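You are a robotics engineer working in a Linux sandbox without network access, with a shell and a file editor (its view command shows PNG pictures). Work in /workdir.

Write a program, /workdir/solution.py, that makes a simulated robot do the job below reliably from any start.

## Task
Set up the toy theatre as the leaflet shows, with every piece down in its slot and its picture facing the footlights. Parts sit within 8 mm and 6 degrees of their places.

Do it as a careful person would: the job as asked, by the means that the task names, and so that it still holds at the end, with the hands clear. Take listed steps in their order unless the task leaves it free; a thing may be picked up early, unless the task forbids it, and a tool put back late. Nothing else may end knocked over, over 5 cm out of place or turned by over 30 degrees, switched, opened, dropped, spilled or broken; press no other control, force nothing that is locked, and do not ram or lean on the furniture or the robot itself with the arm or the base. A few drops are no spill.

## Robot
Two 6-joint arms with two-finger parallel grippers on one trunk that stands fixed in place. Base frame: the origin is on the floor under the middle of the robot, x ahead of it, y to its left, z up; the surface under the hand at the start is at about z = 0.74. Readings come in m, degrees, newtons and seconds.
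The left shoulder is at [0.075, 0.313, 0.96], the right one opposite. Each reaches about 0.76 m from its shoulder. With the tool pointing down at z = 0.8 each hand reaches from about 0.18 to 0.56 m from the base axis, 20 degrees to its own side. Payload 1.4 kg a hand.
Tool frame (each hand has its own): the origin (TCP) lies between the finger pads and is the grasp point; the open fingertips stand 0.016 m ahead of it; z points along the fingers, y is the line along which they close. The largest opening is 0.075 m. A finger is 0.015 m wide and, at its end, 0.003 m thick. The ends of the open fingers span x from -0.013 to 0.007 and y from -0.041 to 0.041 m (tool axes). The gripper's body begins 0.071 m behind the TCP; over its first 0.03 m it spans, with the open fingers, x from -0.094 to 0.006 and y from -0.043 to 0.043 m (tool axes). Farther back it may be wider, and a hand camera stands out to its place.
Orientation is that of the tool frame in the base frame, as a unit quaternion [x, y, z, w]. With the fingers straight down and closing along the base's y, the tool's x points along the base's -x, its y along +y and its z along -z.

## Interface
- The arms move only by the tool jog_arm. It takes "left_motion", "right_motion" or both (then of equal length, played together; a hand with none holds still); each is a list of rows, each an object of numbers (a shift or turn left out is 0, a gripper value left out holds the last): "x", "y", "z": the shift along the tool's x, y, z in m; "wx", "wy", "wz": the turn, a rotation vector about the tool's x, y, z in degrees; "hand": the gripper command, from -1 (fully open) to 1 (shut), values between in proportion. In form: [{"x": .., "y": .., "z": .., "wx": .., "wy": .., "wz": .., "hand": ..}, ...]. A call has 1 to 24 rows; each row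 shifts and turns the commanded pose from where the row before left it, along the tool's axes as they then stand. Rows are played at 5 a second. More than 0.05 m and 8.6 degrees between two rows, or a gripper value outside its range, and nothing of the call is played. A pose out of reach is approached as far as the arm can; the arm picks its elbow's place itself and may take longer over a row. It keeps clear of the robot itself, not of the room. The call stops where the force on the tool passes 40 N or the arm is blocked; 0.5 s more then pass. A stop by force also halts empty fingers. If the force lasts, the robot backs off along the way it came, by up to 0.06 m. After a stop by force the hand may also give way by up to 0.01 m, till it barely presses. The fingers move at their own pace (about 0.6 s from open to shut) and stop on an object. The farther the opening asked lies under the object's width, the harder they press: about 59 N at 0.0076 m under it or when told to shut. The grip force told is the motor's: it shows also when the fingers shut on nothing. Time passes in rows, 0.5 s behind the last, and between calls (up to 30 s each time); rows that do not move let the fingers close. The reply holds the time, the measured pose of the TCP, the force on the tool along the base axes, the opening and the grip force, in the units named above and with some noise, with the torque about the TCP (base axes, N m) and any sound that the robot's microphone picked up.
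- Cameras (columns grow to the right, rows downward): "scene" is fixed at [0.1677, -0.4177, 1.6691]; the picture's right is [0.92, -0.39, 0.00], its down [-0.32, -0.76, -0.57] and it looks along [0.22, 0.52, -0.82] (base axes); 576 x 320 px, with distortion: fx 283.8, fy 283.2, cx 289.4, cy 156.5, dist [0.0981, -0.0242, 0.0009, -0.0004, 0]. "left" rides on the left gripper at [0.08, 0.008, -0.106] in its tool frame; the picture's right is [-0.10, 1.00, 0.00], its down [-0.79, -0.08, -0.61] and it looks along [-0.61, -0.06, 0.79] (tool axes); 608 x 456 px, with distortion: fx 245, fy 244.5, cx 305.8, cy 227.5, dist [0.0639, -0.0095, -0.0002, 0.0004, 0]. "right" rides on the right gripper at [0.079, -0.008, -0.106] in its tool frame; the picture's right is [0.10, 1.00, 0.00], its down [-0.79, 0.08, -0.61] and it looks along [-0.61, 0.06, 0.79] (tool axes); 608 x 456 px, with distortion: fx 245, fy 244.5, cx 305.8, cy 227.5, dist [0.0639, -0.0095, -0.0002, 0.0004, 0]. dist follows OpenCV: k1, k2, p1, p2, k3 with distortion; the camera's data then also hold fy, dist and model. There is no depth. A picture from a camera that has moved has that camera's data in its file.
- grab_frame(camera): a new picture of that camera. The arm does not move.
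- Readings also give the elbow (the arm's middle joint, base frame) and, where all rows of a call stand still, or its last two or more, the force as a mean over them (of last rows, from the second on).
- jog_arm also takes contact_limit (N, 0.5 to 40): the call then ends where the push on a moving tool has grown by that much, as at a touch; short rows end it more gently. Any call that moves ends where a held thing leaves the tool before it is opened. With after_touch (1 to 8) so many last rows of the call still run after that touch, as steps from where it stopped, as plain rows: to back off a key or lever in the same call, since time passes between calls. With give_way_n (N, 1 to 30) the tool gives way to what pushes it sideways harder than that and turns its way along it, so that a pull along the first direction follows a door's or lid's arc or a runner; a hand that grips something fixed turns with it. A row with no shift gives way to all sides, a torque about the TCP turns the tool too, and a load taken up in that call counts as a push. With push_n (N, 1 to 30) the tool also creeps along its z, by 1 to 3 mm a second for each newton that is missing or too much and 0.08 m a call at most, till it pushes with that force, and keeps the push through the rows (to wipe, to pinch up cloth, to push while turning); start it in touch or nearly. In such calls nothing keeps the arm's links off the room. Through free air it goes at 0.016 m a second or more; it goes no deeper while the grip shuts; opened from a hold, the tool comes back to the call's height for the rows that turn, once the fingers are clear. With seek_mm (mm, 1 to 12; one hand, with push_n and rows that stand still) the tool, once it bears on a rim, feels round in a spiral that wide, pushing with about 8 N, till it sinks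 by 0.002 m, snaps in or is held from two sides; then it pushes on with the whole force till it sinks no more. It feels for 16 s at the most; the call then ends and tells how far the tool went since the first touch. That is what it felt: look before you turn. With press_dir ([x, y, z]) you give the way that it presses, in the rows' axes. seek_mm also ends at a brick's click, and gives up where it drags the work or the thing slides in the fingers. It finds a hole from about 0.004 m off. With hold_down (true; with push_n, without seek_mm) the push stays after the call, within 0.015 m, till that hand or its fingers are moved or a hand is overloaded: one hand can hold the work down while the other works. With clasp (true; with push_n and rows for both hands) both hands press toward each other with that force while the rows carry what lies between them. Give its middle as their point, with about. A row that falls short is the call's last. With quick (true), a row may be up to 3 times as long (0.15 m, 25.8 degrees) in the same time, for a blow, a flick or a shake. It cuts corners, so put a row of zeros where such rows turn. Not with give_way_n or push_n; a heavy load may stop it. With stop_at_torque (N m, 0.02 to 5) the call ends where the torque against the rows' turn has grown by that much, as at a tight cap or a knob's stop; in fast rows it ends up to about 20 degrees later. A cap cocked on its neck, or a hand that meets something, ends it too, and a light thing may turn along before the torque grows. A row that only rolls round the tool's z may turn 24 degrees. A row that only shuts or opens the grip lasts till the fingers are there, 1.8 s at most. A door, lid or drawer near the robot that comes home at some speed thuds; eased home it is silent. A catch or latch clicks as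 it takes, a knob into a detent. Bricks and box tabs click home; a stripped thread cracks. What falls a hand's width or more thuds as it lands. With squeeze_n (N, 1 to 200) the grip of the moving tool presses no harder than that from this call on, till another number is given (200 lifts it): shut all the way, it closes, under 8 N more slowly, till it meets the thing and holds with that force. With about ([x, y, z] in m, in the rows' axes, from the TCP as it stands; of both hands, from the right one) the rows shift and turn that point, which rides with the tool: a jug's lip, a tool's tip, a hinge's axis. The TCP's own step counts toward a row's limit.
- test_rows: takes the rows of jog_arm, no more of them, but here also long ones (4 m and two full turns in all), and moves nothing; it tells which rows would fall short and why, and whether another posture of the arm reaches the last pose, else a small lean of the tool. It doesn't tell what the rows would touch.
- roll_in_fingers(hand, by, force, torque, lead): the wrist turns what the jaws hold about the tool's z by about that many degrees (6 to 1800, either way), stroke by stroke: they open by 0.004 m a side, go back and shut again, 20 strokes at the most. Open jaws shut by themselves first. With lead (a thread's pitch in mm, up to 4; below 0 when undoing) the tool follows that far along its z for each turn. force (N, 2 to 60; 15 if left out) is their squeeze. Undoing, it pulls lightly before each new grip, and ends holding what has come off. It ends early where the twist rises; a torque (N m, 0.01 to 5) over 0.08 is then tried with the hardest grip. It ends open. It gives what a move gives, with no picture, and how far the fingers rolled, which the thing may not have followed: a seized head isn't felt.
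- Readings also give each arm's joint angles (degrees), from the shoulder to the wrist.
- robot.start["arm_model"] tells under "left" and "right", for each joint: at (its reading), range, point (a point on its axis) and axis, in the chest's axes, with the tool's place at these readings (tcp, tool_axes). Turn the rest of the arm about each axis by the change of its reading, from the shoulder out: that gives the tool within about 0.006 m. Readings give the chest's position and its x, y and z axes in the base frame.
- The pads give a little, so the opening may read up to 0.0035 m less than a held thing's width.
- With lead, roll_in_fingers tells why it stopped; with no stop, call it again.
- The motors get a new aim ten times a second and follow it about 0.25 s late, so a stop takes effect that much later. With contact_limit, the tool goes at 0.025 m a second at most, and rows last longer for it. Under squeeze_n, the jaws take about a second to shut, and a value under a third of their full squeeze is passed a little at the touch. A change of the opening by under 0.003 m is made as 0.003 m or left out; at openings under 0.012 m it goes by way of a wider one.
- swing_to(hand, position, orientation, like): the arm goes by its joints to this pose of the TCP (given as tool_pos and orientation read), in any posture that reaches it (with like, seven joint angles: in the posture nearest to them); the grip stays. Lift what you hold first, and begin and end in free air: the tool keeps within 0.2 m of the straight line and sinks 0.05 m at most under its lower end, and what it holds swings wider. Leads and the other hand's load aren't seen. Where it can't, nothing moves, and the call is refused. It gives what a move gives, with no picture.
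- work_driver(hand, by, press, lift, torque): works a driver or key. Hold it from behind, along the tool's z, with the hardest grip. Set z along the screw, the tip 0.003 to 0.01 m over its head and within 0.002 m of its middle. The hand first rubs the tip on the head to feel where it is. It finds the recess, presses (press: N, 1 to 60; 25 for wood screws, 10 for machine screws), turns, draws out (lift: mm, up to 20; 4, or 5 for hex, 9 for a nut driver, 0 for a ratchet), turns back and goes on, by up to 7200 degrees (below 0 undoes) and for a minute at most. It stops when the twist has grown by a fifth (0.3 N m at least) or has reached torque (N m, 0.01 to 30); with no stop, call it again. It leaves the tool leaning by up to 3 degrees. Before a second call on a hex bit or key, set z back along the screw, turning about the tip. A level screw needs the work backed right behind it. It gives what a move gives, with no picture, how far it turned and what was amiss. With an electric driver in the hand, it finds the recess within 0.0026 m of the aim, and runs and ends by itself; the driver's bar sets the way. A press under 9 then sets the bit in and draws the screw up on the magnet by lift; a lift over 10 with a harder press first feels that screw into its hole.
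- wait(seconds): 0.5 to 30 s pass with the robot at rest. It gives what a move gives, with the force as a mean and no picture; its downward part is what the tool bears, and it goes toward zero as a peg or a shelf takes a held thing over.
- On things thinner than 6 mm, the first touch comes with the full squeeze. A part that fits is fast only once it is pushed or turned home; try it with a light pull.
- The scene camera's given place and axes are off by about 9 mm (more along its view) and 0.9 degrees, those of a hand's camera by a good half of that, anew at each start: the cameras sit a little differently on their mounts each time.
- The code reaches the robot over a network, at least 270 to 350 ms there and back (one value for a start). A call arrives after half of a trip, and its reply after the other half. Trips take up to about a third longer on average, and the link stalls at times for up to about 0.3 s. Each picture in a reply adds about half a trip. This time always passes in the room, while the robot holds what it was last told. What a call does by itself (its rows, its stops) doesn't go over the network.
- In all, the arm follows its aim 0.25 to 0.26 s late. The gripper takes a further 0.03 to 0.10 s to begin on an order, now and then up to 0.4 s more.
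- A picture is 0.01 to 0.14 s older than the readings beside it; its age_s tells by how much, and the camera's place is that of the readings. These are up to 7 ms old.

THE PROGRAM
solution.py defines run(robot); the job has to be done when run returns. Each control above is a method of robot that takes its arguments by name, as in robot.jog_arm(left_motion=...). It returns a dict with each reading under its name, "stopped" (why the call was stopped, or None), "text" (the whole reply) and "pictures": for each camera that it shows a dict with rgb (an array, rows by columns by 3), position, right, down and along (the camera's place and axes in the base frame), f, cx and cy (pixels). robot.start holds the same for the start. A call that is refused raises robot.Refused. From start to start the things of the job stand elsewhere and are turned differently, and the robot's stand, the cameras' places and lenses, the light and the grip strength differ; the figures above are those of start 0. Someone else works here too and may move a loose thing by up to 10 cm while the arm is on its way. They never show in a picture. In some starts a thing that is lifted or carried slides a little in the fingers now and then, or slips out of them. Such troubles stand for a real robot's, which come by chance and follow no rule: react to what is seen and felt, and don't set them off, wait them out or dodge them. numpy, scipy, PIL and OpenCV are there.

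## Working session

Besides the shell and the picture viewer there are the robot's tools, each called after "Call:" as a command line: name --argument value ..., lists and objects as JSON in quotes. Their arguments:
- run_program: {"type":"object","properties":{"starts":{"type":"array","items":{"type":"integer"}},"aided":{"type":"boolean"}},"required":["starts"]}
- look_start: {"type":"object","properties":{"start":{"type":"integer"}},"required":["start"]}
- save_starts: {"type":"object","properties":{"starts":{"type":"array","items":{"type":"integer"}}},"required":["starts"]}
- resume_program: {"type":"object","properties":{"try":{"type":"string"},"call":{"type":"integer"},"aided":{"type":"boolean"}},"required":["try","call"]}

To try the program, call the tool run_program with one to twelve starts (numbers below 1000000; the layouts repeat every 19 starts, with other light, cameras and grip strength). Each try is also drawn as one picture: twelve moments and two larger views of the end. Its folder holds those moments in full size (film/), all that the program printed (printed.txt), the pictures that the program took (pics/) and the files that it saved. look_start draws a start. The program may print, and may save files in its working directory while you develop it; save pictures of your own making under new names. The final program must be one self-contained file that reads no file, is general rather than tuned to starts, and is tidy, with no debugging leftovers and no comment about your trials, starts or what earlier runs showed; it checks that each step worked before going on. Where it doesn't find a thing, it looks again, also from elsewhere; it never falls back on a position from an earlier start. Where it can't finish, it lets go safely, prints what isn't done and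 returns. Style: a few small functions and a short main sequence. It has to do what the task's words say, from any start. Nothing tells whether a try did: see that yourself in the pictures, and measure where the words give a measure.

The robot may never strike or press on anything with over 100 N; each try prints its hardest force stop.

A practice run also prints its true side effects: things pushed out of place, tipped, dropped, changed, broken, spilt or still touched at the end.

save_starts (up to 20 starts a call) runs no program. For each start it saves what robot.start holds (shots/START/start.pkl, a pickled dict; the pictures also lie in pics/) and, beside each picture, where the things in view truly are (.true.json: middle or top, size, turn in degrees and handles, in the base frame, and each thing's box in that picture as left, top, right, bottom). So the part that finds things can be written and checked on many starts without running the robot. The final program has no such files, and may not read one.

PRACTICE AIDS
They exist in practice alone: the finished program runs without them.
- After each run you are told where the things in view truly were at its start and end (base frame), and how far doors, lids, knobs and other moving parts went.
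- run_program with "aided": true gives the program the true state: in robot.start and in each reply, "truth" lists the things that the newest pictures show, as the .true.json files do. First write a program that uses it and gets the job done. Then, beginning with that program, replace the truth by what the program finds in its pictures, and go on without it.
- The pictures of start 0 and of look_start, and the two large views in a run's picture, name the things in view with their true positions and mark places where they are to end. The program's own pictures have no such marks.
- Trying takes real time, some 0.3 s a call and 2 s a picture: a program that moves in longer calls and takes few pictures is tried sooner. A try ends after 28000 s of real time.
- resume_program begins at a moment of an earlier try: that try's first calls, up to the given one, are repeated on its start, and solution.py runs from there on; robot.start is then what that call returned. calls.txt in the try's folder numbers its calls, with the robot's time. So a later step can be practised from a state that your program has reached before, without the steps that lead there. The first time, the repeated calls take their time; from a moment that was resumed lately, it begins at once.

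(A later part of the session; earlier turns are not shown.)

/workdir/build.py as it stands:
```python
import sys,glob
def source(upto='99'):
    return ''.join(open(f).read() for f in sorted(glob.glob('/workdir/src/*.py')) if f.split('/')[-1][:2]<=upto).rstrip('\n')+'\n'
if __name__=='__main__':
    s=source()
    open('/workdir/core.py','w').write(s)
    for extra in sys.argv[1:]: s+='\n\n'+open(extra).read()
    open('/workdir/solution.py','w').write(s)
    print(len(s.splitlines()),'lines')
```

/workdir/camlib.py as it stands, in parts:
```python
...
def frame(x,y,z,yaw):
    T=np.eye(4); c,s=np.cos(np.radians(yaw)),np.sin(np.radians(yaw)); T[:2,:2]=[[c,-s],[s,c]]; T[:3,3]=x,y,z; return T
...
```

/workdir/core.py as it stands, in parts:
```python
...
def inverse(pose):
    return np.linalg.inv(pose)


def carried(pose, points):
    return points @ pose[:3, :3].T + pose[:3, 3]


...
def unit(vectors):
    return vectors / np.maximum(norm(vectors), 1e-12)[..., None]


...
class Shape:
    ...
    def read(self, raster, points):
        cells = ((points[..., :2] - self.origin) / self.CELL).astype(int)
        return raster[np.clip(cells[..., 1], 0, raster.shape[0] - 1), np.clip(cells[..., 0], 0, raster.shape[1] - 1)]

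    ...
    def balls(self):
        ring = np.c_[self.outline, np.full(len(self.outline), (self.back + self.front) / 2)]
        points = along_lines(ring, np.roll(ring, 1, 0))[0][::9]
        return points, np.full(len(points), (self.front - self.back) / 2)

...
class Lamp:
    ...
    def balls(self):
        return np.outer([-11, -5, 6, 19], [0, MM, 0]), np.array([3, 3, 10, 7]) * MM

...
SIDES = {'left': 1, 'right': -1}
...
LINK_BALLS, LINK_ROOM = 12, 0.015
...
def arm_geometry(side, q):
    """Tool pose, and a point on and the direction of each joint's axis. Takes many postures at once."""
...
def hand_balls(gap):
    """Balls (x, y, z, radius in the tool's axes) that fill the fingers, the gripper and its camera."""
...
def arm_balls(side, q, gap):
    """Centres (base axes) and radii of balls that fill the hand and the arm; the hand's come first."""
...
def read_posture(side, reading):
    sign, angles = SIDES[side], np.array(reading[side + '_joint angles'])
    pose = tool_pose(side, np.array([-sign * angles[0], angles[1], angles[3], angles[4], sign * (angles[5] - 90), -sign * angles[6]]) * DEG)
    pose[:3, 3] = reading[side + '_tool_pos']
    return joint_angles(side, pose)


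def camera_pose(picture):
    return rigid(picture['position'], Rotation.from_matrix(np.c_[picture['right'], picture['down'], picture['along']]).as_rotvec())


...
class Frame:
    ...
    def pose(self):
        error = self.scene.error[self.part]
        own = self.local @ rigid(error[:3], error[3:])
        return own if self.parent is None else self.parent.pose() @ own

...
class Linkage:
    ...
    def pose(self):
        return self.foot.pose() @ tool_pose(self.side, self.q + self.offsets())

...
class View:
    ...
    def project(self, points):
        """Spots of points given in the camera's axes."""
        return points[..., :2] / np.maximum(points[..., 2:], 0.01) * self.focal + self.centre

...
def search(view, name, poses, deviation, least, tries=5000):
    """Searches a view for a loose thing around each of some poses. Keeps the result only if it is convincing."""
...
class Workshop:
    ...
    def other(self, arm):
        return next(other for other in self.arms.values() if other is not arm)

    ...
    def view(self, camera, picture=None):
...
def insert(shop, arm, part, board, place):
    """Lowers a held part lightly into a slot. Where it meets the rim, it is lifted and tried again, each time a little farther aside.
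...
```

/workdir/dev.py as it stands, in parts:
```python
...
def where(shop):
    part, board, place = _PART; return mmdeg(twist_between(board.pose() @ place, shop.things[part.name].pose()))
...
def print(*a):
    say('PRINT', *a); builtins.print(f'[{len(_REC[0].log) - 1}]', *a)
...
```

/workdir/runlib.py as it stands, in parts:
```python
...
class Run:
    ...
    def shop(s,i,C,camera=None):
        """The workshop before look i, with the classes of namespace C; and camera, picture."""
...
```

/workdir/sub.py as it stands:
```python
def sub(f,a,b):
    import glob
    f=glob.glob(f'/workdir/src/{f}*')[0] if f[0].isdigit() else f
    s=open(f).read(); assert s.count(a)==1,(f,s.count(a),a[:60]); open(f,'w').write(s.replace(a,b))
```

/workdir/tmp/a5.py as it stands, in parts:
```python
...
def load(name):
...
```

View /workdir/tmp/m.jpg

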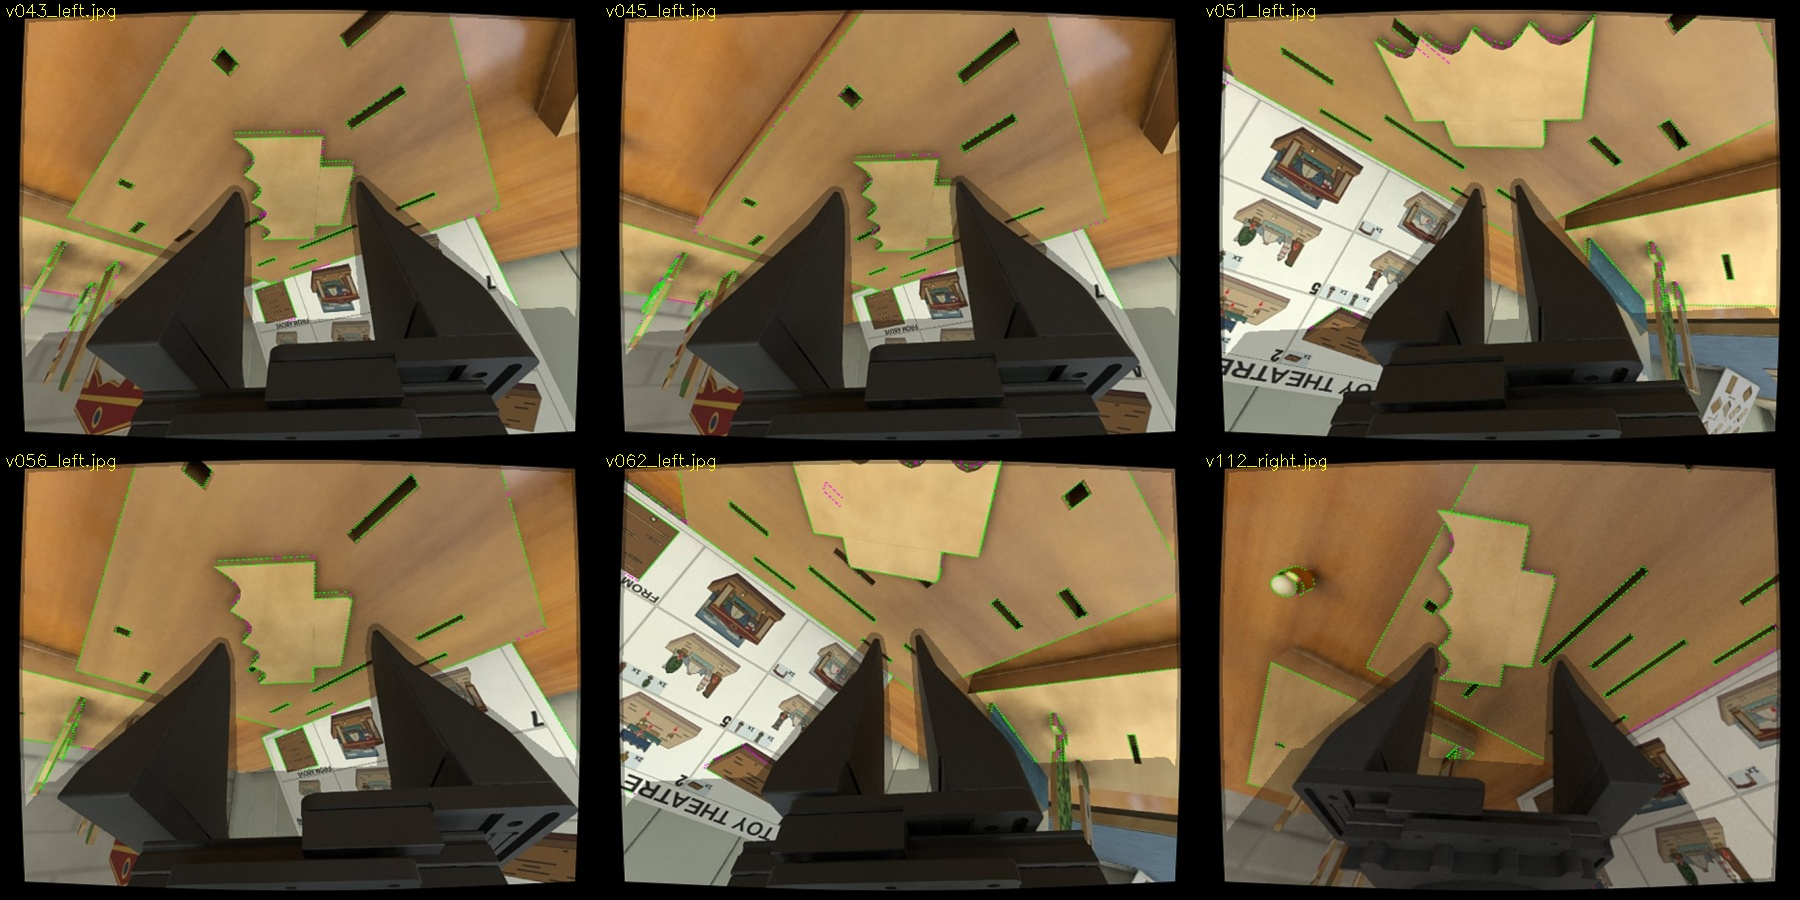

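```bash
cd /workdir && cat > tmp/eg.py <<'EOF'
import re,glob,numpy as np,sys
def vec(s): return np.array([float(x) for x in s.split()])
for d in sorted(sum([glob.glob(f'/workdir/runs/{p}_*') for p in sys.argv[1:]],[])):
    L=open(d+'/dev.txt').read().splitlines()
    for i,l in enumerate(L):
        m=re.search(r'  grip \[(.*?)\] z \[(.*?)\] y \[(.*?)\]',l)
        if m and 'footl' not in L[i+1]:
            p,z,y=map(vec,m.groups())
            if abs(y[2])<.5:
                x=np.cross(y,z); slant=np.degrees(np.arcsin(np.clip(x[2]*np.sign(z[2]),-1,1)))
                rest=[]
                for k in L[i+2:i+30]:
                    if '  grip' in k or 'TAKE' in k: break
                    if 'line' in k and not rest: rest.append(re.search(r'miss (\[.*?\] \[.*?\])',k)[1])
                    if 'got' in k: rest.append('gap '+k.split()[-1])
                    if 'PRINT' in k: rest.append(k.split(':',1)[1][:70]); break
                print(d[-11:],l.split()[0],' '.join(L[i+1].split()[3:5]),p[:2],'y',y[:2],'x down by',round(slant),*rest)
EOF
python3 tmp/eg.py 021 024 | cut -c1-200
```

```text
021_start11 [33 left blue [12. 10.] y [0.06 1.  ] x down by 0 [ 0.3 -2.2  1. ] [-0.  -0.3 -0. ] gap 0.0661
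021_start13 [233 right ship [  0. -18.] y [1. 0.] x down by -20 [-0.   0.3  0.6] [ 0.1 -0.3  0.1] gap 0.0349
021_start32 [197 left arch [117.  68.] y [1. 0.] x down by 20  the arch is not seen where it was
021_start32 [226 left arch [-117.  100.] y [1. 0.] x down by 20  the arch is not seen where it was
/021_start9 [64 left tree [ 0. 64.] y [-1.  0.] x down by 0 [0.6 0.2 2.5] [ 0.   0.  -0.1] gap 0.0526
024_start10 [42 left castle [  0. 128.] y [1. 0.] x down by -20 [-0.1 -1.4  4.5] [-0.1  0.1  0.1] gap 0.0447
024_start11 [41 left ship [  0. -12.] y [-1.  0.] x down by 0 [0.3 1.  2.5] [ 0.1 -0.1 -0. ] gap 0.0349
024_start11 [98 left blue [-24.  10.] y [-0.06 -1.  ] x down by -20 [ 0.7  1.5 -0.4] [0.3 0.3 0.3]  the blue wave is not seen where it was
024_start11 [114 left blue [-52.  22.] y [-0.08 -1.  ] x down by -20 [ 0.5 -2.1  4.3] [-0.1  0.8 -0.4]  the left arm was stopped: out of reach
024_start11 [123 left blue [-24.  10.] y [-0.06 -1.  ] x down by -20  the left arm was stopped: out of reach
024_start11 [125 left blue [-52.  22.] y [-0.08 -1.  ] x down by -20 [0.2 0.5 4.2] [-0.1  0.9 -0.4]  the left arm was stopped: out of reach
024_start11 [133 left blue [-52.  22.] y [-0.08 -1.  ] x down by -20 [-5.1  5.9  8.1] [-0.7  0.4 -1.5]  the left arm was stopped: out of reach
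024_start11 [141 left blue [-52.  22.] y [-0.08 -1.  ] x down by -20 [2.5 0.3 4.4] [ 0.   1.2 -0.8] gap 0.0387  the left arm was stopped: stopped in row 3 (left hand): the held thin
024_start11 [155 left blue [-52.  22.] y [-0.08 -1.  ] x down by -20 [1.1 0.2 5.3] [-0.2  0.4 -0.1]  the fingers missed the blue wave
024_start11 [168 left blue [-52.  22.] y [-0.08 -1.  ] x down by -20 [2.4 0.2 4.9] [ 0.2  0.6 -0.5]  the fingers missed the blue wave
024_start11 [202 right cliff [-7. 65.] y [ 1.   -0.04] x down by 0  the cliff is not seen where it was
024_start11 [210 right cliff [-7. 71.] y [ 1.   -0.04] x down by 20  the cliff is not seen where it was
024_start11 [253 right cliff [-6. 48.] y [0.99 0.15] x down by 20  the cliff is not seen where it was
024_start12 [34 right teal [-56.  11.] y [0.13 0.99] x down by 0 [-1.1 -0.6  3.4] [-0.3  0.2 -0. ] gap 0.025
024_start12 [111 left lighthouse [ 0. 52.] y [-1.  0.] x down by 20 [ 0.3 -0.3  4.2] [ 0.  -0.3 -0.4] gap 0.0278
024_start14 [54 right cliff [  0. -16.] y [1. 0.] x down by 0 [-0.9  0.4 -0.4] [ 0.1 -0.   0.2] gap 0.029
024_start14 [111 right sky [-60. -12.] y [1. 0.] x down by 0 [0.  0.6 0.5] [ 0.3 -0.1 -0.3] gap 0.0394  the right arm was stopped: stopped in row 9 (right hand): the held th
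024_start14 [127 right sky [-60. -18.] y [1. 0.] x down by 20 [ 0.7  0.3 -0.5] [-0.   0.1  0.2] gap 0.0394
/024_start6 [36 right teal [-56.  11.] y [-0.13 -0.99] x down by 0 [-0.7  0.5  2.9] [-0.1  0.  -0. ] gap 0.025
/024_start7 [38 left blue [-52.  22.] y [-0.08 -1.  ] x down by 20 [-1.7  2.   5. ] [-0.2  0.3 -0. ]  the fingers missed the blue wave
/024_start7 [51 left blue [-24.  10.] y [-0.06 -1.  ] x down by 20 [-1.3 -0.9  5.1] [ 0.1 -0.1  0.1]  the fingers missed the blue wave
/024_start7 [62 left blue [-52.  22.] y [-0.08 -1.  ] x down by 20 [-1.5 -0.6  4.4] [-0.1  0.1  0.3]  the fingers missed the blue wave
/024_start7 [73 left blue [-24.  10.] y [-0.06 -1.  ] x down by 20 [-0.1 -1.5  4.8] [ 0.  -0.2  0.1]  the fingers missed the blue wave
/024_start7 [84 left blue [-52.  22.] y [-0.08 -1.  ] x down by 20 [-0.8 -1.5  4.6] [-0.  -0.2  0.2]  the fingers missed the blue wave
/024_start7 [95 left blue [-24.  10.] y [-0.06 -1.  ] x down by 20 [-0.6 -1.1  5.1] [ 0.  -0.1  0.1]  the fingers missed the blue wave
/024_start7 [106 right blue [12. 10.] y [-0.06 -1.  ] x down by 0 [-0.1  0.2  1.7] [ 0.   0.1 -0.2] gap 0.0657
/024_start7 [172 left castle [ 0. 14.] y [-1.  0.] x down by 0 [-1.2 -0.1  4. ] [-0.4  0.  -0.3] gap 0.0517  the left arm was stopped: stopped in row 5 (left hand): the held thin
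/024_start7 [187 left castle [ 0. 44.] y [-1.  0.] x down by 0 [ 1.7 -0.1  4. ] [ 0.3 -0.1 -0.1] gap 0.0369
/024_start8 [176 right arch [ 75. 154.] y [-0.22 -0.98] x down by 20 [-0.4 -0.9  1.8] [ 0.2  0.1 -0.3] gap 0.0538
/024_start9 [98 left tree [ 0. 64.] y [-1.  0.] x down by 0 [1.2 0.6 3.5] [-0.1 -0.1 -0.2] gap 0.0526
/024_start9 [164 left sky [-60. -12.] y [-1.  0.] x down by 0 [1.3 0.3 3.6] [-0.4  0.3 -0. ] gap 0.0394
```

```bash
cd /workdir && grep '!!' runs/024_start11/dev.txt | cut -c1-330 | head; python3 - <<'EOF'
import pickle
L=pickle.load(open('/workdir/runs/024_start11/log.pkl','rb'))
for i in range(118,143):
    n,k,r=L[i]
    if n=='jog_arm': print(i,list(k)[0],len(list(k.values())[0]),r['left_joint angles'],r['left_tool_pos'],r['left_finger_gap'],r['left_force'])
EOF
grep -h '!!' runs/02[23]_*/dev.txt | sed 's/^\[[^]]*\]//; s/[0-9.]\+/N/g' | cut -c1-160 | sort | uniq -c | sort -rn | head -20
```

```text
[32 91s] !! heard: thud, thud
[123 343s] !! left hand out of reach, approached as far as the arm can: row 1 (row 1: the arm can't take that pose from this posture; short by 0.0 m and 3.0 degrees)
[125 348s] !! left hand out of reach, approached as far as the arm can: row 8 (row 8: the arm would meet the robot's body; short by 0.005 m and 0.0 degrees)
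[133 362s] !! left hand out of reach, approached as far as the arm can: row 1 (row 1: the arm can't take that pose from this posture; short by 0.0 m and 3.0 degrees)
[141 378s] !! left hand out of reach, approached as far as the arm can: row 1 (row 1: the arm can't take that pose from this posture; short by 0.0 m and 4.0 degrees)
[149 392s] !! stopped in row 3 (left hand): the held thing left the tool; the commanded pose is now the measured one
[195 524s] !! heard: thud
119 left_motion 5 [-44.5, 4.8, 0.0, 145.2, 30.7, 68.2, 83.4] [0.2807, 0.3739, 0.8288] 0.0587 [-1.0, 1.4, 2.2]
121 left_motion 9 [-40.7, 12.5, 0.0, 148.9, 17.6, 67.1, 87.7] [0.2912, 0.36, 0.7949] 0.0587 [-1.9, -0.4, 7.7]
122 left_motion 1 [-40.6, 12.6, 0.0, 148.9, 17.6, 64.6, 87.6] [0.2949, 0.3546, 0.799] 0.0 [-1.7, -0.6, 7.1]
123 left_motion 1 [-40.7, 12.6, 0.0, 148.8, 17.8, 63.8, 87.5] [0.2959, 0.3543, 0.8009] 0.018 [-0.3, -1.0, 0.4]
124 left_motion 1 [-40.7, 12.6, 0.0, 148.8, 17.6, 64.0, 87.4] [0.2955, 0.3546, 0.8005] 0.075 [-0.1, 0.3, -0.3]
125 left_motion 17 [-42.4, 5.7, 0.0, 149.4, 24.5, 65.9, 83.6] [0.2806, 0.3554, 0.8178] 0.075 [0.6, 3.8, -1.8]
126 left_motion 1 [-42.4, 5.7, 0.0, 149.4, 24.9, 66.0, 83.5] [0.2796, 0.3547, 0.8177] 0.0589 [0.4, 2.0, -1.3]
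127 left_motion 10 [-44.5, -2.0, 0.0, 142.2, 39.4, 68.3, 83.3] [0.2813, 0.3745, 0.8614] 0.0589 [0.6, -0.4, -0.9]
129 left_motion 5 [-44.3, 6.0, 0.0, 144.0, 30.6, 68.2, 84.0] [0.2853, 0.3766, 0.8282] 0.0589 [0.7, -0.1, 1.3]
131 left_motion 9 [-41.1, 13.6, 0.0, 147.4, 18.0, 66.9, 87.7] [0.2954, 0.3654, 0.7945] 0.0589 [-2.7, -0.3, 7.4]
132 left_motion 1 [-40.9, 13.8, 0.0, 147.2, 17.9, 64.5, 87.9] [0.3003, 0.3609, 0.7991] 0.0 [-2.5, 1.4, 7.8]
133 left_motion 1 [-41.0, 13.7, 0.0, 147.1, 18.6, 63.9, 87.8] [0.3, 0.3593, 0.8005] 0.018 [-0.7, 0.2, 0.4]
134 left_motion 1 [-41.0, 13.8, 0.0, 147.1, 18.1, 64.2, 87.9] [0.3008, 0.3609, 0.7999] 0.0587 [-0.6, -0.1, 0.4]
135 left_motion 13 [-47.4, 0.2, 0.0, 143.7, 36.2, 68.1, 80.4] [0.2746, 0.3825, 0.8495] 0.0587 [0.6, -1.2, -1.4]
137 left_motion 6 [-44.7, 9.3, 0.0, 142.3, 30.2, 68.2, 81.5] [0.2874, 0.381, 0.8215] 0.0587 [-2.7, -2.1, 0.6]
139 left_motion 8 [-42.6, 14.6, 0.0, 144.4, 22.1, 67.5, 84.6] [0.2942, 0.374, 0.7977] 0.058 [-12.2, 4.6, 23.0]
140 left_motion 1 [-41.8, 15.9, 0.0, 144.5, 19.1, 64.2, 85.1] [0.3049, 0.3693, 0.7983] 0.0 [-4.1, 2.6, 12.6]
141 left_motion 1 [-42.0, 15.9, 0.0, 144.4, 19.5, 63.5, 85.0] [0.3057, 0.3683, 0.8003] 0.018 [-0.4, 1.2, 0.4]
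142 left_motion 1 [-41.9, 15.8, 0.0, 144.4, 18.9, 63.3, 85.2] [0.308, 0.3696, 0.8008] 0.0592 [0.0, 0.8, 0.6]
      5  !! left hand out of reach, approached as far as the arm can: row N (row N: the arm would meet the other arm; short by N m and N degrees)
      1  !! stopped in row N (left hand): the held thing left the tool; the commanded pose is now the measured one
      1  !! right hand out of reach, approached as far as the arm can: row N (row N: the arm would meet the other arm; short by N m and N degrees)
```

```bash
cd /workdir && cat tmp/aa.py; awk -F'[][ ]' '$2>=55 && $2<=75' runs/024_start6/dev.txt | grep -v "off_pl" | cut -c1-230
```

```text
import sys,glob,re,pickle; sys.path.insert(0,'/workdir')
from core import *
for d in sorted(glob.glob('/workdir/runs/0[12]*_start*')):
    try: L=pickle.load(open(d+'/log.pkl','rb'))
    except: continue
    for i,(n,kw,r) in enumerate(L):
        if 'meet the other' in r.get('text',''):
            B=[arm_balls(s,read_posture(s,r),r[s+'_finger_gap']) for s in SIDES]
            D=cdist(B[0][0],B[1][0])-B[0][1][:,None]-B[1][1]; a,b=np.unravel_index(D.argmin(),D.shape); H=len(hand_balls(0))
            print(d[14:],i,list(kw)[0][:5],round(D.min()*1000),a-H,b-H)
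[55 149s] look left right h:0.96 stage:1.00 left ho:0.95 teal wa:0.96  grip[ 3.4 -1.6 -0.2  2.1 -3.9 -1.1]
[56 153s]   line left miss [ 1.1  0.1 -0.8] [ 0.4 -0.1  0.3] F [-0.5, -1.0, 1.3]
[57 154s]   got [-0.4  0.   1.9  0.  -0.1  0. ] gap 0.0043
[57 154s] HOLD left teal wave [33. 26.  0.]
[59 158s]   line right miss [0.6 0.4 0.8] [-0.2  0.3 -0.1] F [-5.8, 0.3, -1.3]
[59 158s] INSERT  left teal wave stage [ 0. -8.  0.]
[62 168s] look left stage:0.99 right h:0.92 first f:0.83 leaflet:0.74  grip[ 0.  0. -0.  0. -0.  0.] seat[  5.   51.3 -13.    3.4  -0.4   1.4]
[63 175s] !! right hand out of reach, approached as far as the arm can: row 24 (row 24: the arm would meet the other arm; short by 0.015 m and 2.0 degrees)
[63 175s] PRINT teal wave: the right arm was stopped: out of reach
[64 176s] INSERT  left teal wave stage [ 0. -8.  0.]
[65 177s] !! left hand out of reach, approached as far as the arm can: row 1 (row 1: the arm would meet the other arm; short by 0.005 m and 1.0 degrees)
[65 177s] PRINT teal wave: the left arm was stopped: out of reach
[66 178s] INSERT  left teal wave stage [ 0. -8.  0.]
[67 180s] !! left hand out of reach, approached as far as the arm can: row 1 (row 1: the arm would meet the other arm; short by 0.011 m and 1.0 degrees)
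[67 180s] PRINT teal wave: the left arm was stopped: out of reach
[68 181s] INSERT  left teal wave stage [ 0. -8.  0.]
[69 182s] !! left hand out of reach, approached as far as the arm can: row 1 (row 1: the arm would meet the other arm; short by 0.018 m and 3.0 degrees)
[69 182s] PRINT teal wave: the left arm was stopped: out of reach
[70 183s] INSERT  left teal wave stage [ 0. -8.  0.]
[71 184s] !! left hand out of reach, approached as far as the arm can: row 1 (row 1: the arm would meet the other arm; short by 0.006 m and 1.0 degrees)
[71 184s] PRINT teal wave: the left arm was stopped: out of reach
[72 185s] INSERT  left teal wave stage [ 0. -8.  0.]
[74 187s] look left stage:0.99 right h:0.96 first f:0.86 leaflet:0.74  grip[ 0.  0. -0.  0. -0.  0.] seat[-0.3 51.8 -5.4  1.3  0.7  0.1]
```

```bash
cd /workdir && sed -i "s#runs/0\[12\]\*_start\*#runs/0[2]*_start*#" tmp/aa.py && python3 tmp/aa.py; python3 - <<'EOF'
import sys,glob,pickle; sys.path.insert(0,'/workdir')
from core import *
# the closest approach for each pair of ball groups in moves that were not stopped
H=len(hand_balls(0)); grp=np.r_[[0]*(H-20),[1]*12,[2]*3,[3]*5,4,4,5,6,[7]*4,[8]*4]; names=['finger','body','neck','cam','motor','wrist','elbow','fore','upper']
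M=np.full((9,9),1.0); S=[]
for d in sorted(glob.glob('/workdir/runs/02*_start*')):
    try: L=pickle.load(open(d+'/log.pkl','rb'))
    except: continue
    for i,(n,kw,r) in enumerate(L):
        if n!='jog_arm' or 'left_tool_pos' not in r: continue
        B=[arm_balls(s,read_posture(s,r),r[s+'_finger_gap']) for s in SIDES]
        D=cdist(B[0][0],B[1][0])-B[0][1][:,None]-B[1][1]
        if D.min()>0.06: continue
        G=np.array([[D[np.ix_(grp==a,grp==b)].min() for b in range(9)] for a in range(9)]); G=np.minimum(G,G.T)
        if 'meet the other' in r['text']: 
            o=np.dstack(np.unravel_index(np.argsort(np.where(np.tri(9)>0,G,1).ravel()),G.shape))[0][:3]; print(d[14:],i,[(names[a],names[b],round(G[a,b]*1000)) for a,b in o])
        else: M=np.minimum(M,G)
print(names); print(np.round(np.minimum(M,.099)*1000).astype(int))
EOF
```

```text
020_start41 375 left_ 11 2 8
021_start11 286 right 44 7 1
022_start45 503 left_ 22 1 6
022_start45 508 left_ 1 -11 1
023_start48 460 right -7 10 1
023_start51 294 left_ 8 -9 6
023_start51 300 left_ 4 -55 0
023_start51 330 left_ 14 -53 2
024_start6 63 right 52 6 -58
024_start6 65 left_ 53 6 -58
024_start6 67 left_ 53 6 -58
024_start6 69 left_ 53 6 -58
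024_start6 71 left_ 53 6 -58
020_start41 375 [('upper', 'wrist', 11), ('elbow', 'wrist', 15), ('fore', 'elbow', 16)]
021_start11 286 [('fore', 'motor', 44), ('fore', 'body', 45), ('elbow', 'motor', 49)]
022_start45 503 [('fore', 'motor', 22), ('fore', 'body', 46), ('elbow', 'motor', 46)]
022_start45 508 [('motor', 'body', 1), ('motor', 'finger', 7), ('motor', 'neck', 39)]
023_start48 460 [('upper', 'motor', -7), ('upper', 'neck', 40), ('upper', 'wrist', 48)]
023_start51 294 [('fore', 'body', 8), ('fore', 'finger', 24), ('elbow', 'body', 34)]
023_start51 300 [('motor', 'finger', 4), ('wrist', 'finger', 14), ('neck', 'finger', 21)]
023_start51 330 [('wrist', 'finger', 14), ('fore', 'finger', 32), ('neck', 'finger', 44)]
024_start6 63 [('fore', 'finger', 52), ('elbow', 'finger', 58), ('upper', 'finger', 109)]
024_start6 65 [('fore', 'finger', 53), ('elbow', 'finger', 58), ('upper', 'finger', 109)]
024_start6 67 [('fore', 'finger', 53), ('elbow', 'finger', 58), ('upper', 'finger', 109)]
024_start6 69 [('fore', 'finger', 53), ('elbow', 'finger', 58), ('upper', 'finger', 109)]
024_start6 71 [('fore', 'finger', 53), ('elbow', 'finger', 58), ('upper', 'finger', 109)]
['finger', 'body', 'neck', 'cam', 'motor', 'wrist', 'elbow', 'fore', 'upper']
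[[-6  3 21  9  4 14 42 23 58]
 [ 3 12 35 20  1 25 34  8 54]
 [21 35 69 27 34 65 63 48 47]
 [ 9 20 27 34 31 30 50 31 15]
 [ 4  1 34 31 23 32 23 -1 11]
 [14 25 65 30 32 72 15  4 11]
 [42 34 63 50 23 15 99 16 99]
 [23  8 48 31 -1  4 16 26 28]
 [58 54 47 15 11 11 99 28 99]]
```

```bash
cd /workdir && cat > tmp/ov.py <<'EOF'
import sys; sys.path.insert(0,'/workdir')
import core; from core import *
from runlib import Run
H=len(hand_balls(0)); cands=[]
for d in ['024_start6','024_start7','024_start9','024_start14']:
    r=Run('/workdir/runs/'+d)
    for i,c in r.snaps:
        if c=='scene' or i==0: continue
        rep=r.L[i][2]; p=rep['pictures'][c]; o='left' if c=='right' else 'right'
        j=max(k for k in range(i) if o+'_tool_pos' in r.L[k][2]); q=read_posture(o,r.L[j][2]); _,J,A=arm_geometry(o,q)
        cam=camera_pose(p); P=carried(inverse(cam),J[2:4]); f=np.abs(P[:,:2]/P[:,2:]-[0,-.3])
        if (P[:,2]>.15).all() and (f<[1.0,.55]).all(): cands.append((abs(unit(J[2:4].mean(0)-cam[:3,3])@A[1]),d,i,c))
out=[]
for _,d,i,c in sorted(cands)[::-1][:12:3]:
    r=Run('/workdir/runs/'+d); shop,cam,pic=r.shop(i,vars(core),c); v=shop.view(cam,pic); im=np.uint8(np.clip(v.rgb*1.5,0,255))[...,::-1].copy()
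    C,R=shop.other(shop.arms[c]).balls()
    for p,rad in zip(C[H:],R[H:]):
        L=carried(inverse(v.frame.pose()),p)
        if L[2]>.05: cv2.circle(im,tuple(np.int32(v.project(L)).tolist()),int(245*rad/L[2]),(0,255,0),1)
    out.append(im)
cv2.imwrite('/workdir/tmp/m.jpg',np.vstack([np.hstack(out[:2]),np.hstack(out[2:4])]))
EOF
python3 tmp/ov.py
```

```text
(no output)
```

View /workdir/tmp/m.jpg

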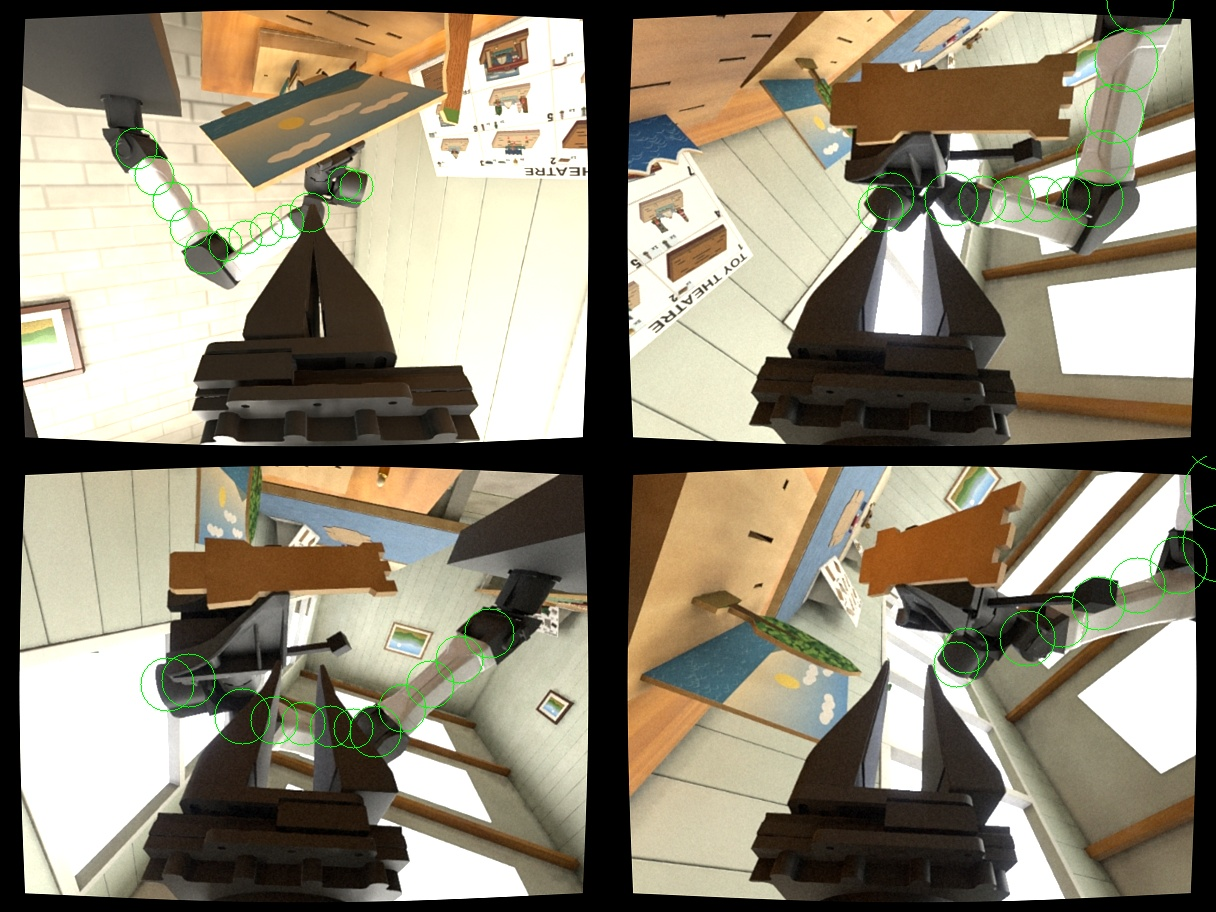

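```bash
cd /workdir && python3 - <<'EOF'
from sub import sub
sub('20',"""    links = [(centre + 0.055""","""    knuckle = elbow + 0.057 * (wrist - elbow) + 0.231 * np.cross(wrist - elbow, axes[..., 2, :])
    links = [(centre + 0.055""")
sub('20',"""    links += [(wrist + (elbow - wrist) * t, 0.038) for t in (0.2, 0.4, 0.6, 0.8)]""","""    links += [(wrist + (knuckle - wrist) * t, 0.038) for t in (0.2, 0.4, 0.6, 0.8, 1)]""")
sub('20',"LINK_BALLS, LINK_ROOM = 12, 0.015","LINK_BALLS, LINK_ROOM = 13, 0.015")
EOF
python3 build.py dev.py >/dev/null; python3 tmp/ov.py; cat > tmp/aa2.py <<'EOF'
import sys,glob,pickle; sys.path.insert(0,'/workdir')
from core import *
H=len(hand_balls(0)); grp=np.r_[[0]*(H-20),[1]*12,[2]*3,[3]*5,4,4,5,6,[7]*5,[8]*4]; names=['finger','body','neck','cam','motor','wrist','elbow','fore','upper']
M=np.full((9,9),1.0); S=[]
for d in sorted(glob.glob('/workdir/runs/0'+sys.argv[1]+'*_start*')):
    try: L=pickle.load(open(d+'/log.pkl','rb'))
    except: continue
    for i,(n,kw,r) in enumerate(L):
        if n!='jog_arm' or 'left_tool_pos' not in r: continue
        B=[arm_balls(s,read_posture(s,r),r[s+'_finger_gap']) for s in SIDES]
        D=cdist(B[0][0],B[1][0])-B[0][1][:,None]-B[1][1]
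        if D.min()>0.06 and 'meet the other' not in r['text']: continue
        G=np.array([[D[np.ix_(grp==a,grp==b)].min() for b in range(9)] for a in range(9)]); G=np.minimum(G,G.T)
        if 'meet the other' in r['text']: 
            o=np.dstack(np.unravel_index(np.argsort(np.where(np.tri(9)>0,G,1).ravel()),G.shape))[0][:3]; print(d[14:],i,[(names[a],names[b],round(G[a,b]*1000)) for a,b in o], r['text'].split('other arm;')[1][:40].split(')')[0], r['text'].split('arm can:')[1][:40].split('(')[0], len(list(kw.values())[0]))
        else: M=np.minimum(M,G)
print(names); print(np.round(np.minimum(M,.099)*1000).astype(int))
EOF
python3 tmp/aa2.py 2
```

```text
020_start41 375 [('fore', 'elbow', 5), ('upper', 'wrist', 11), ('elbow', 'wrist', 15)]  short by 0.005 m and 1.0 degrees  row 14  22
021_start11 286 [('fore', 'motor', 44), ('elbow', 'motor', 49), ('elbow', 'cam', 50)]  short by 0.014 m and 2.0 degrees  row 1  1
022_start45 503 [('fore', 'motor', 19), ('elbow', 'motor', 46), ('fore', 'body', 46)]  short by 0.011 m and 8.0 degrees  row 2  5
022_start45 508 [('motor', 'body', 1), ('motor', 'finger', 7), ('motor', 'neck', 39)]  short by 0.009 m and 2.0 degrees  row 23  24
023_start48 460 [('upper', 'motor', -7), ('upper', 'neck', 40), ('upper', 'wrist', 48)]  short by 0.004 m and 0.0 degrees  row 5  6
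023_start51 294 [('fore', 'body', 27), ('elbow', 'body', 34), ('elbow', 'finger', 42)]  short by 0.008 m and 2.0 degrees  row 23  24
023_start51 300 [('motor', 'finger', 4), ('wrist', 'finger', 14), ('neck', 'finger', 21)]  short by 0.014 m and 3.0 degrees  row 19  24
023_start51 330 [('wrist', 'finger', 14), ('fore', 'finger', 34), ('neck', 'finger', 44)]  short by 0.007 m and 1.0 degrees  row 24  24
024_start6 63 [('fore', 'finger', 46), ('elbow', 'finger', 58), ('upper', 'finger', 109)]  short by 0.015 m and 2.0 degrees  row 24  24
024_start6 65 [('fore', 'finger', 46), ('elbow', 'finger', 58), ('upper', 'finger', 109)]  short by 0.005 m and 1.0 degrees  row 1  2
024_start6 67 [('fore', 'finger', 46), ('elbow', 'finger', 58), ('upper', 'finger', 109)]  short by 0.011 m and 1.0 degrees  row 1  1
024_start6 69 [('fore', 'finger', 46), ('elbow', 'finger', 58), ('upper', 'finger', 109)]  short by 0.018 m and 3.0 degrees  row 1  1
024_start6 71 [('fore', 'finger', 46), ('elbow', 'finger', 58), ('upper', 'finger', 109)]  short by 0.006 m and 1.0 degrees  row 1  1
['finger', 'body', 'neck', 'cam', 'motor', 'wrist', 'elbow', 'fore', 'upper']
[[-6  3 21  9  4 14 42 29 58]
 [ 3 12 35 20  1 25 34 27 54]
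 [21 35 69 27 34 65 63 64 47]
 [ 9 20 27 34 31 30 50 41 15]
 [ 4  1 34 31 23 32 23 19 11]
 [14 25 65 30 32 72 15 34 11]
 [42 34 63 50 23 15 99  4 99]
 [29 27 64 41 19 34  4 37 19]
 [58 54 47 15 11 11 99 19 99]]
```

View /workdir/tmp/m.jpg

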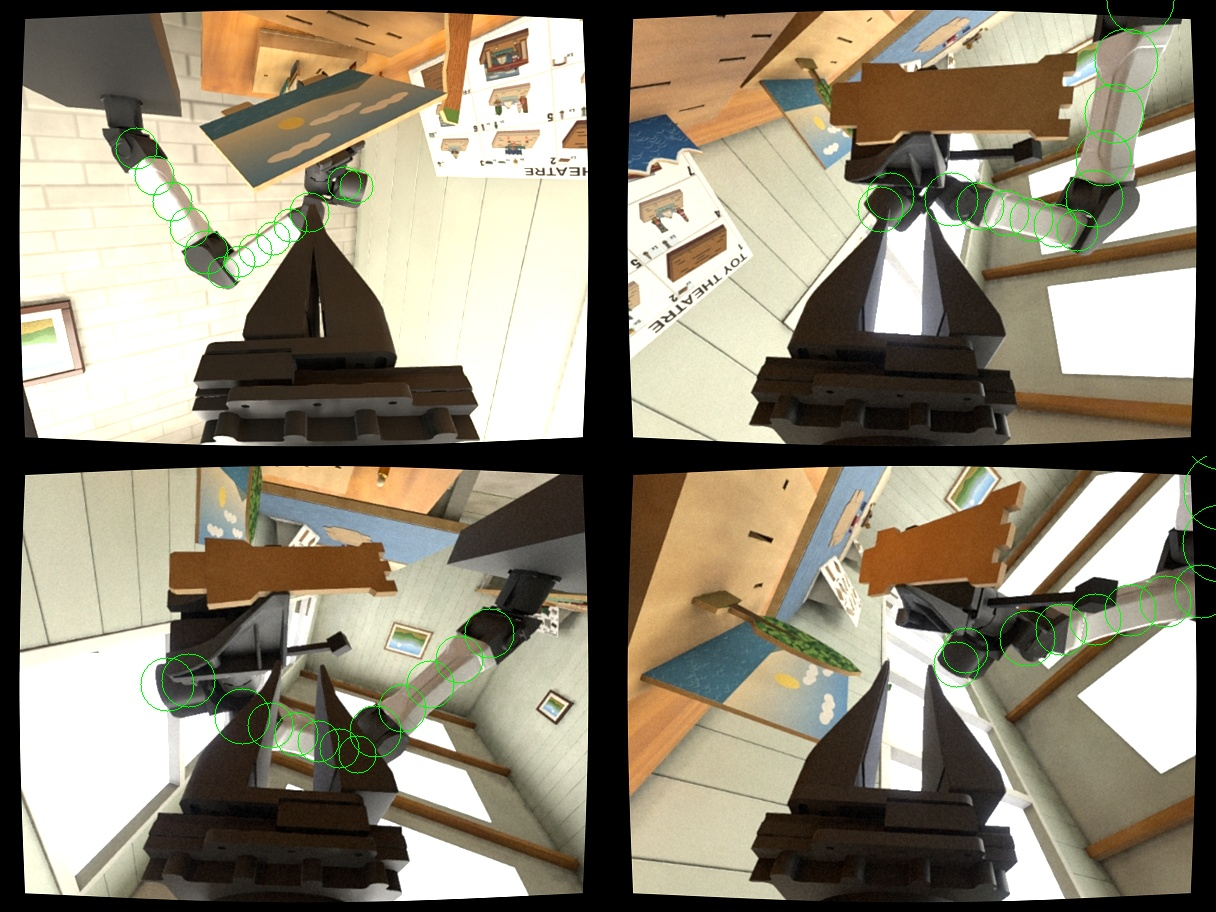

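```bash
cd /workdir && cat > tmp/aa3.py <<'EOF'
import sys,glob,pickle; sys.path.insert(0,'/workdir')
from core import *
names=['upper','fore','link','neck','hand','tip']
def segs(s,r):
    pose,J,A=arm_geometry(s,read_posture(s,r)); t=np.linspace(0,1,25)[:,None]; c=J[4]; z=pose[:3,2]; tcp=pose[:3,3]
    ends=[(J[1],J[2]),(J[2],J[3]),(J[3],J[4]),(c,c+z*0.1),(tcp-z*0.166,tcp-z*0.07),(tcp-z*0.07,tcp)]
    return [a+(b-a)*t for a,b in ends]
n=len(names); M=np.full((n,n),1.0)
for d in sorted(glob.glob('/workdir/runs/0[12]*_start*')):
    try: L=pickle.load(open(d+'/log.pkl','rb'))
    except: continue
    for i,(nm,kw,r) in enumerate(L):
        if nm!='jog_arm' or 'left_tool_pos' not in r: continue
        S=[segs(s,r) for s in SIDES]; D=cdist(np.vstack(S[0]),np.vstack(S[1])); G=D.reshape(n,25,n,25).min((1,3)); G=np.minimum(G,G.T)
        if 'meet the other' in r['text']: 
            o=np.dstack(np.unravel_index(np.argsort(np.where(np.tri(n)>0,G,1).ravel()),G.shape))[0][:5]; print(d[14:],i,*[f'{names[a]}-{names[b]} {round(G[a,b]*1000)},' for a,b in o])
        else: M=np.minimum(M,G)
print(names); print(np.round(M*1000).astype(int))
EOF
python3 tmp/aa3.py
```

```text
015_start30 352 tip-hand 71, tip-link 87, tip-neck 87, neck-link 104, neck-fore 105,
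020_start41 375 fore-upper 96, link-upper 97, fore-fore 100, link-fore 106, hand-upper 133,
021_start11 286 tip-hand 97, tip-fore 126, hand-fore 127, tip-link 135, tip-neck 136,
022_start45 503 neck-fore 141, neck-link 149, tip-neck 159, tip-link 169, link-fore 170,
022_start45 508 tip-neck 121, neck-link 132, neck-neck 132, tip-link 132, hand-neck 137,
023_start48 460 link-upper 119, neck-upper 119, fore-upper 134, hand-upper 135, tip-tip 154,
023_start51 294 neck-fore 103, neck-upper 127, tip-fore 139, hand-fore 140, link-fore 153,
023_start51 300 tip-link 66, tip-neck 73, tip-fore 77, tip-hand 115, neck-link 127,
023_start51 330 tip-link 72, tip-fore 73, tip-neck 96, tip-hand 122, neck-link 133,
024_start6 63 tip-fore 110, tip-upper 128, hand-fore 177, neck-fore 183, hand-upper 194,
024_start6 65 tip-fore 110, tip-upper 128, hand-fore 177, neck-fore 183, hand-upper 194,
024_start6 67 tip-fore 110, tip-upper 127, hand-fore 177, neck-fore 183, hand-upper 194,
024_start6 69 tip-fore 111, tip-upper 128, hand-fore 178, neck-fore 183, hand-upper 194,
024_start6 71 tip-fore 110, tip-upper 127, hand-fore 178, neck-fore 183, hand-upper 194,
['upper', 'fore', 'link', 'neck', 'hand', 'tip']
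[[244  96  96 119 119 127]
 [ 96  84  84 103 117  73]
 [ 96  84 150  79  99  65]
 [119 103  79  79  95  57]
 [119 117  99  95  83  49]
 [127  73  65  57  49  28]]
```

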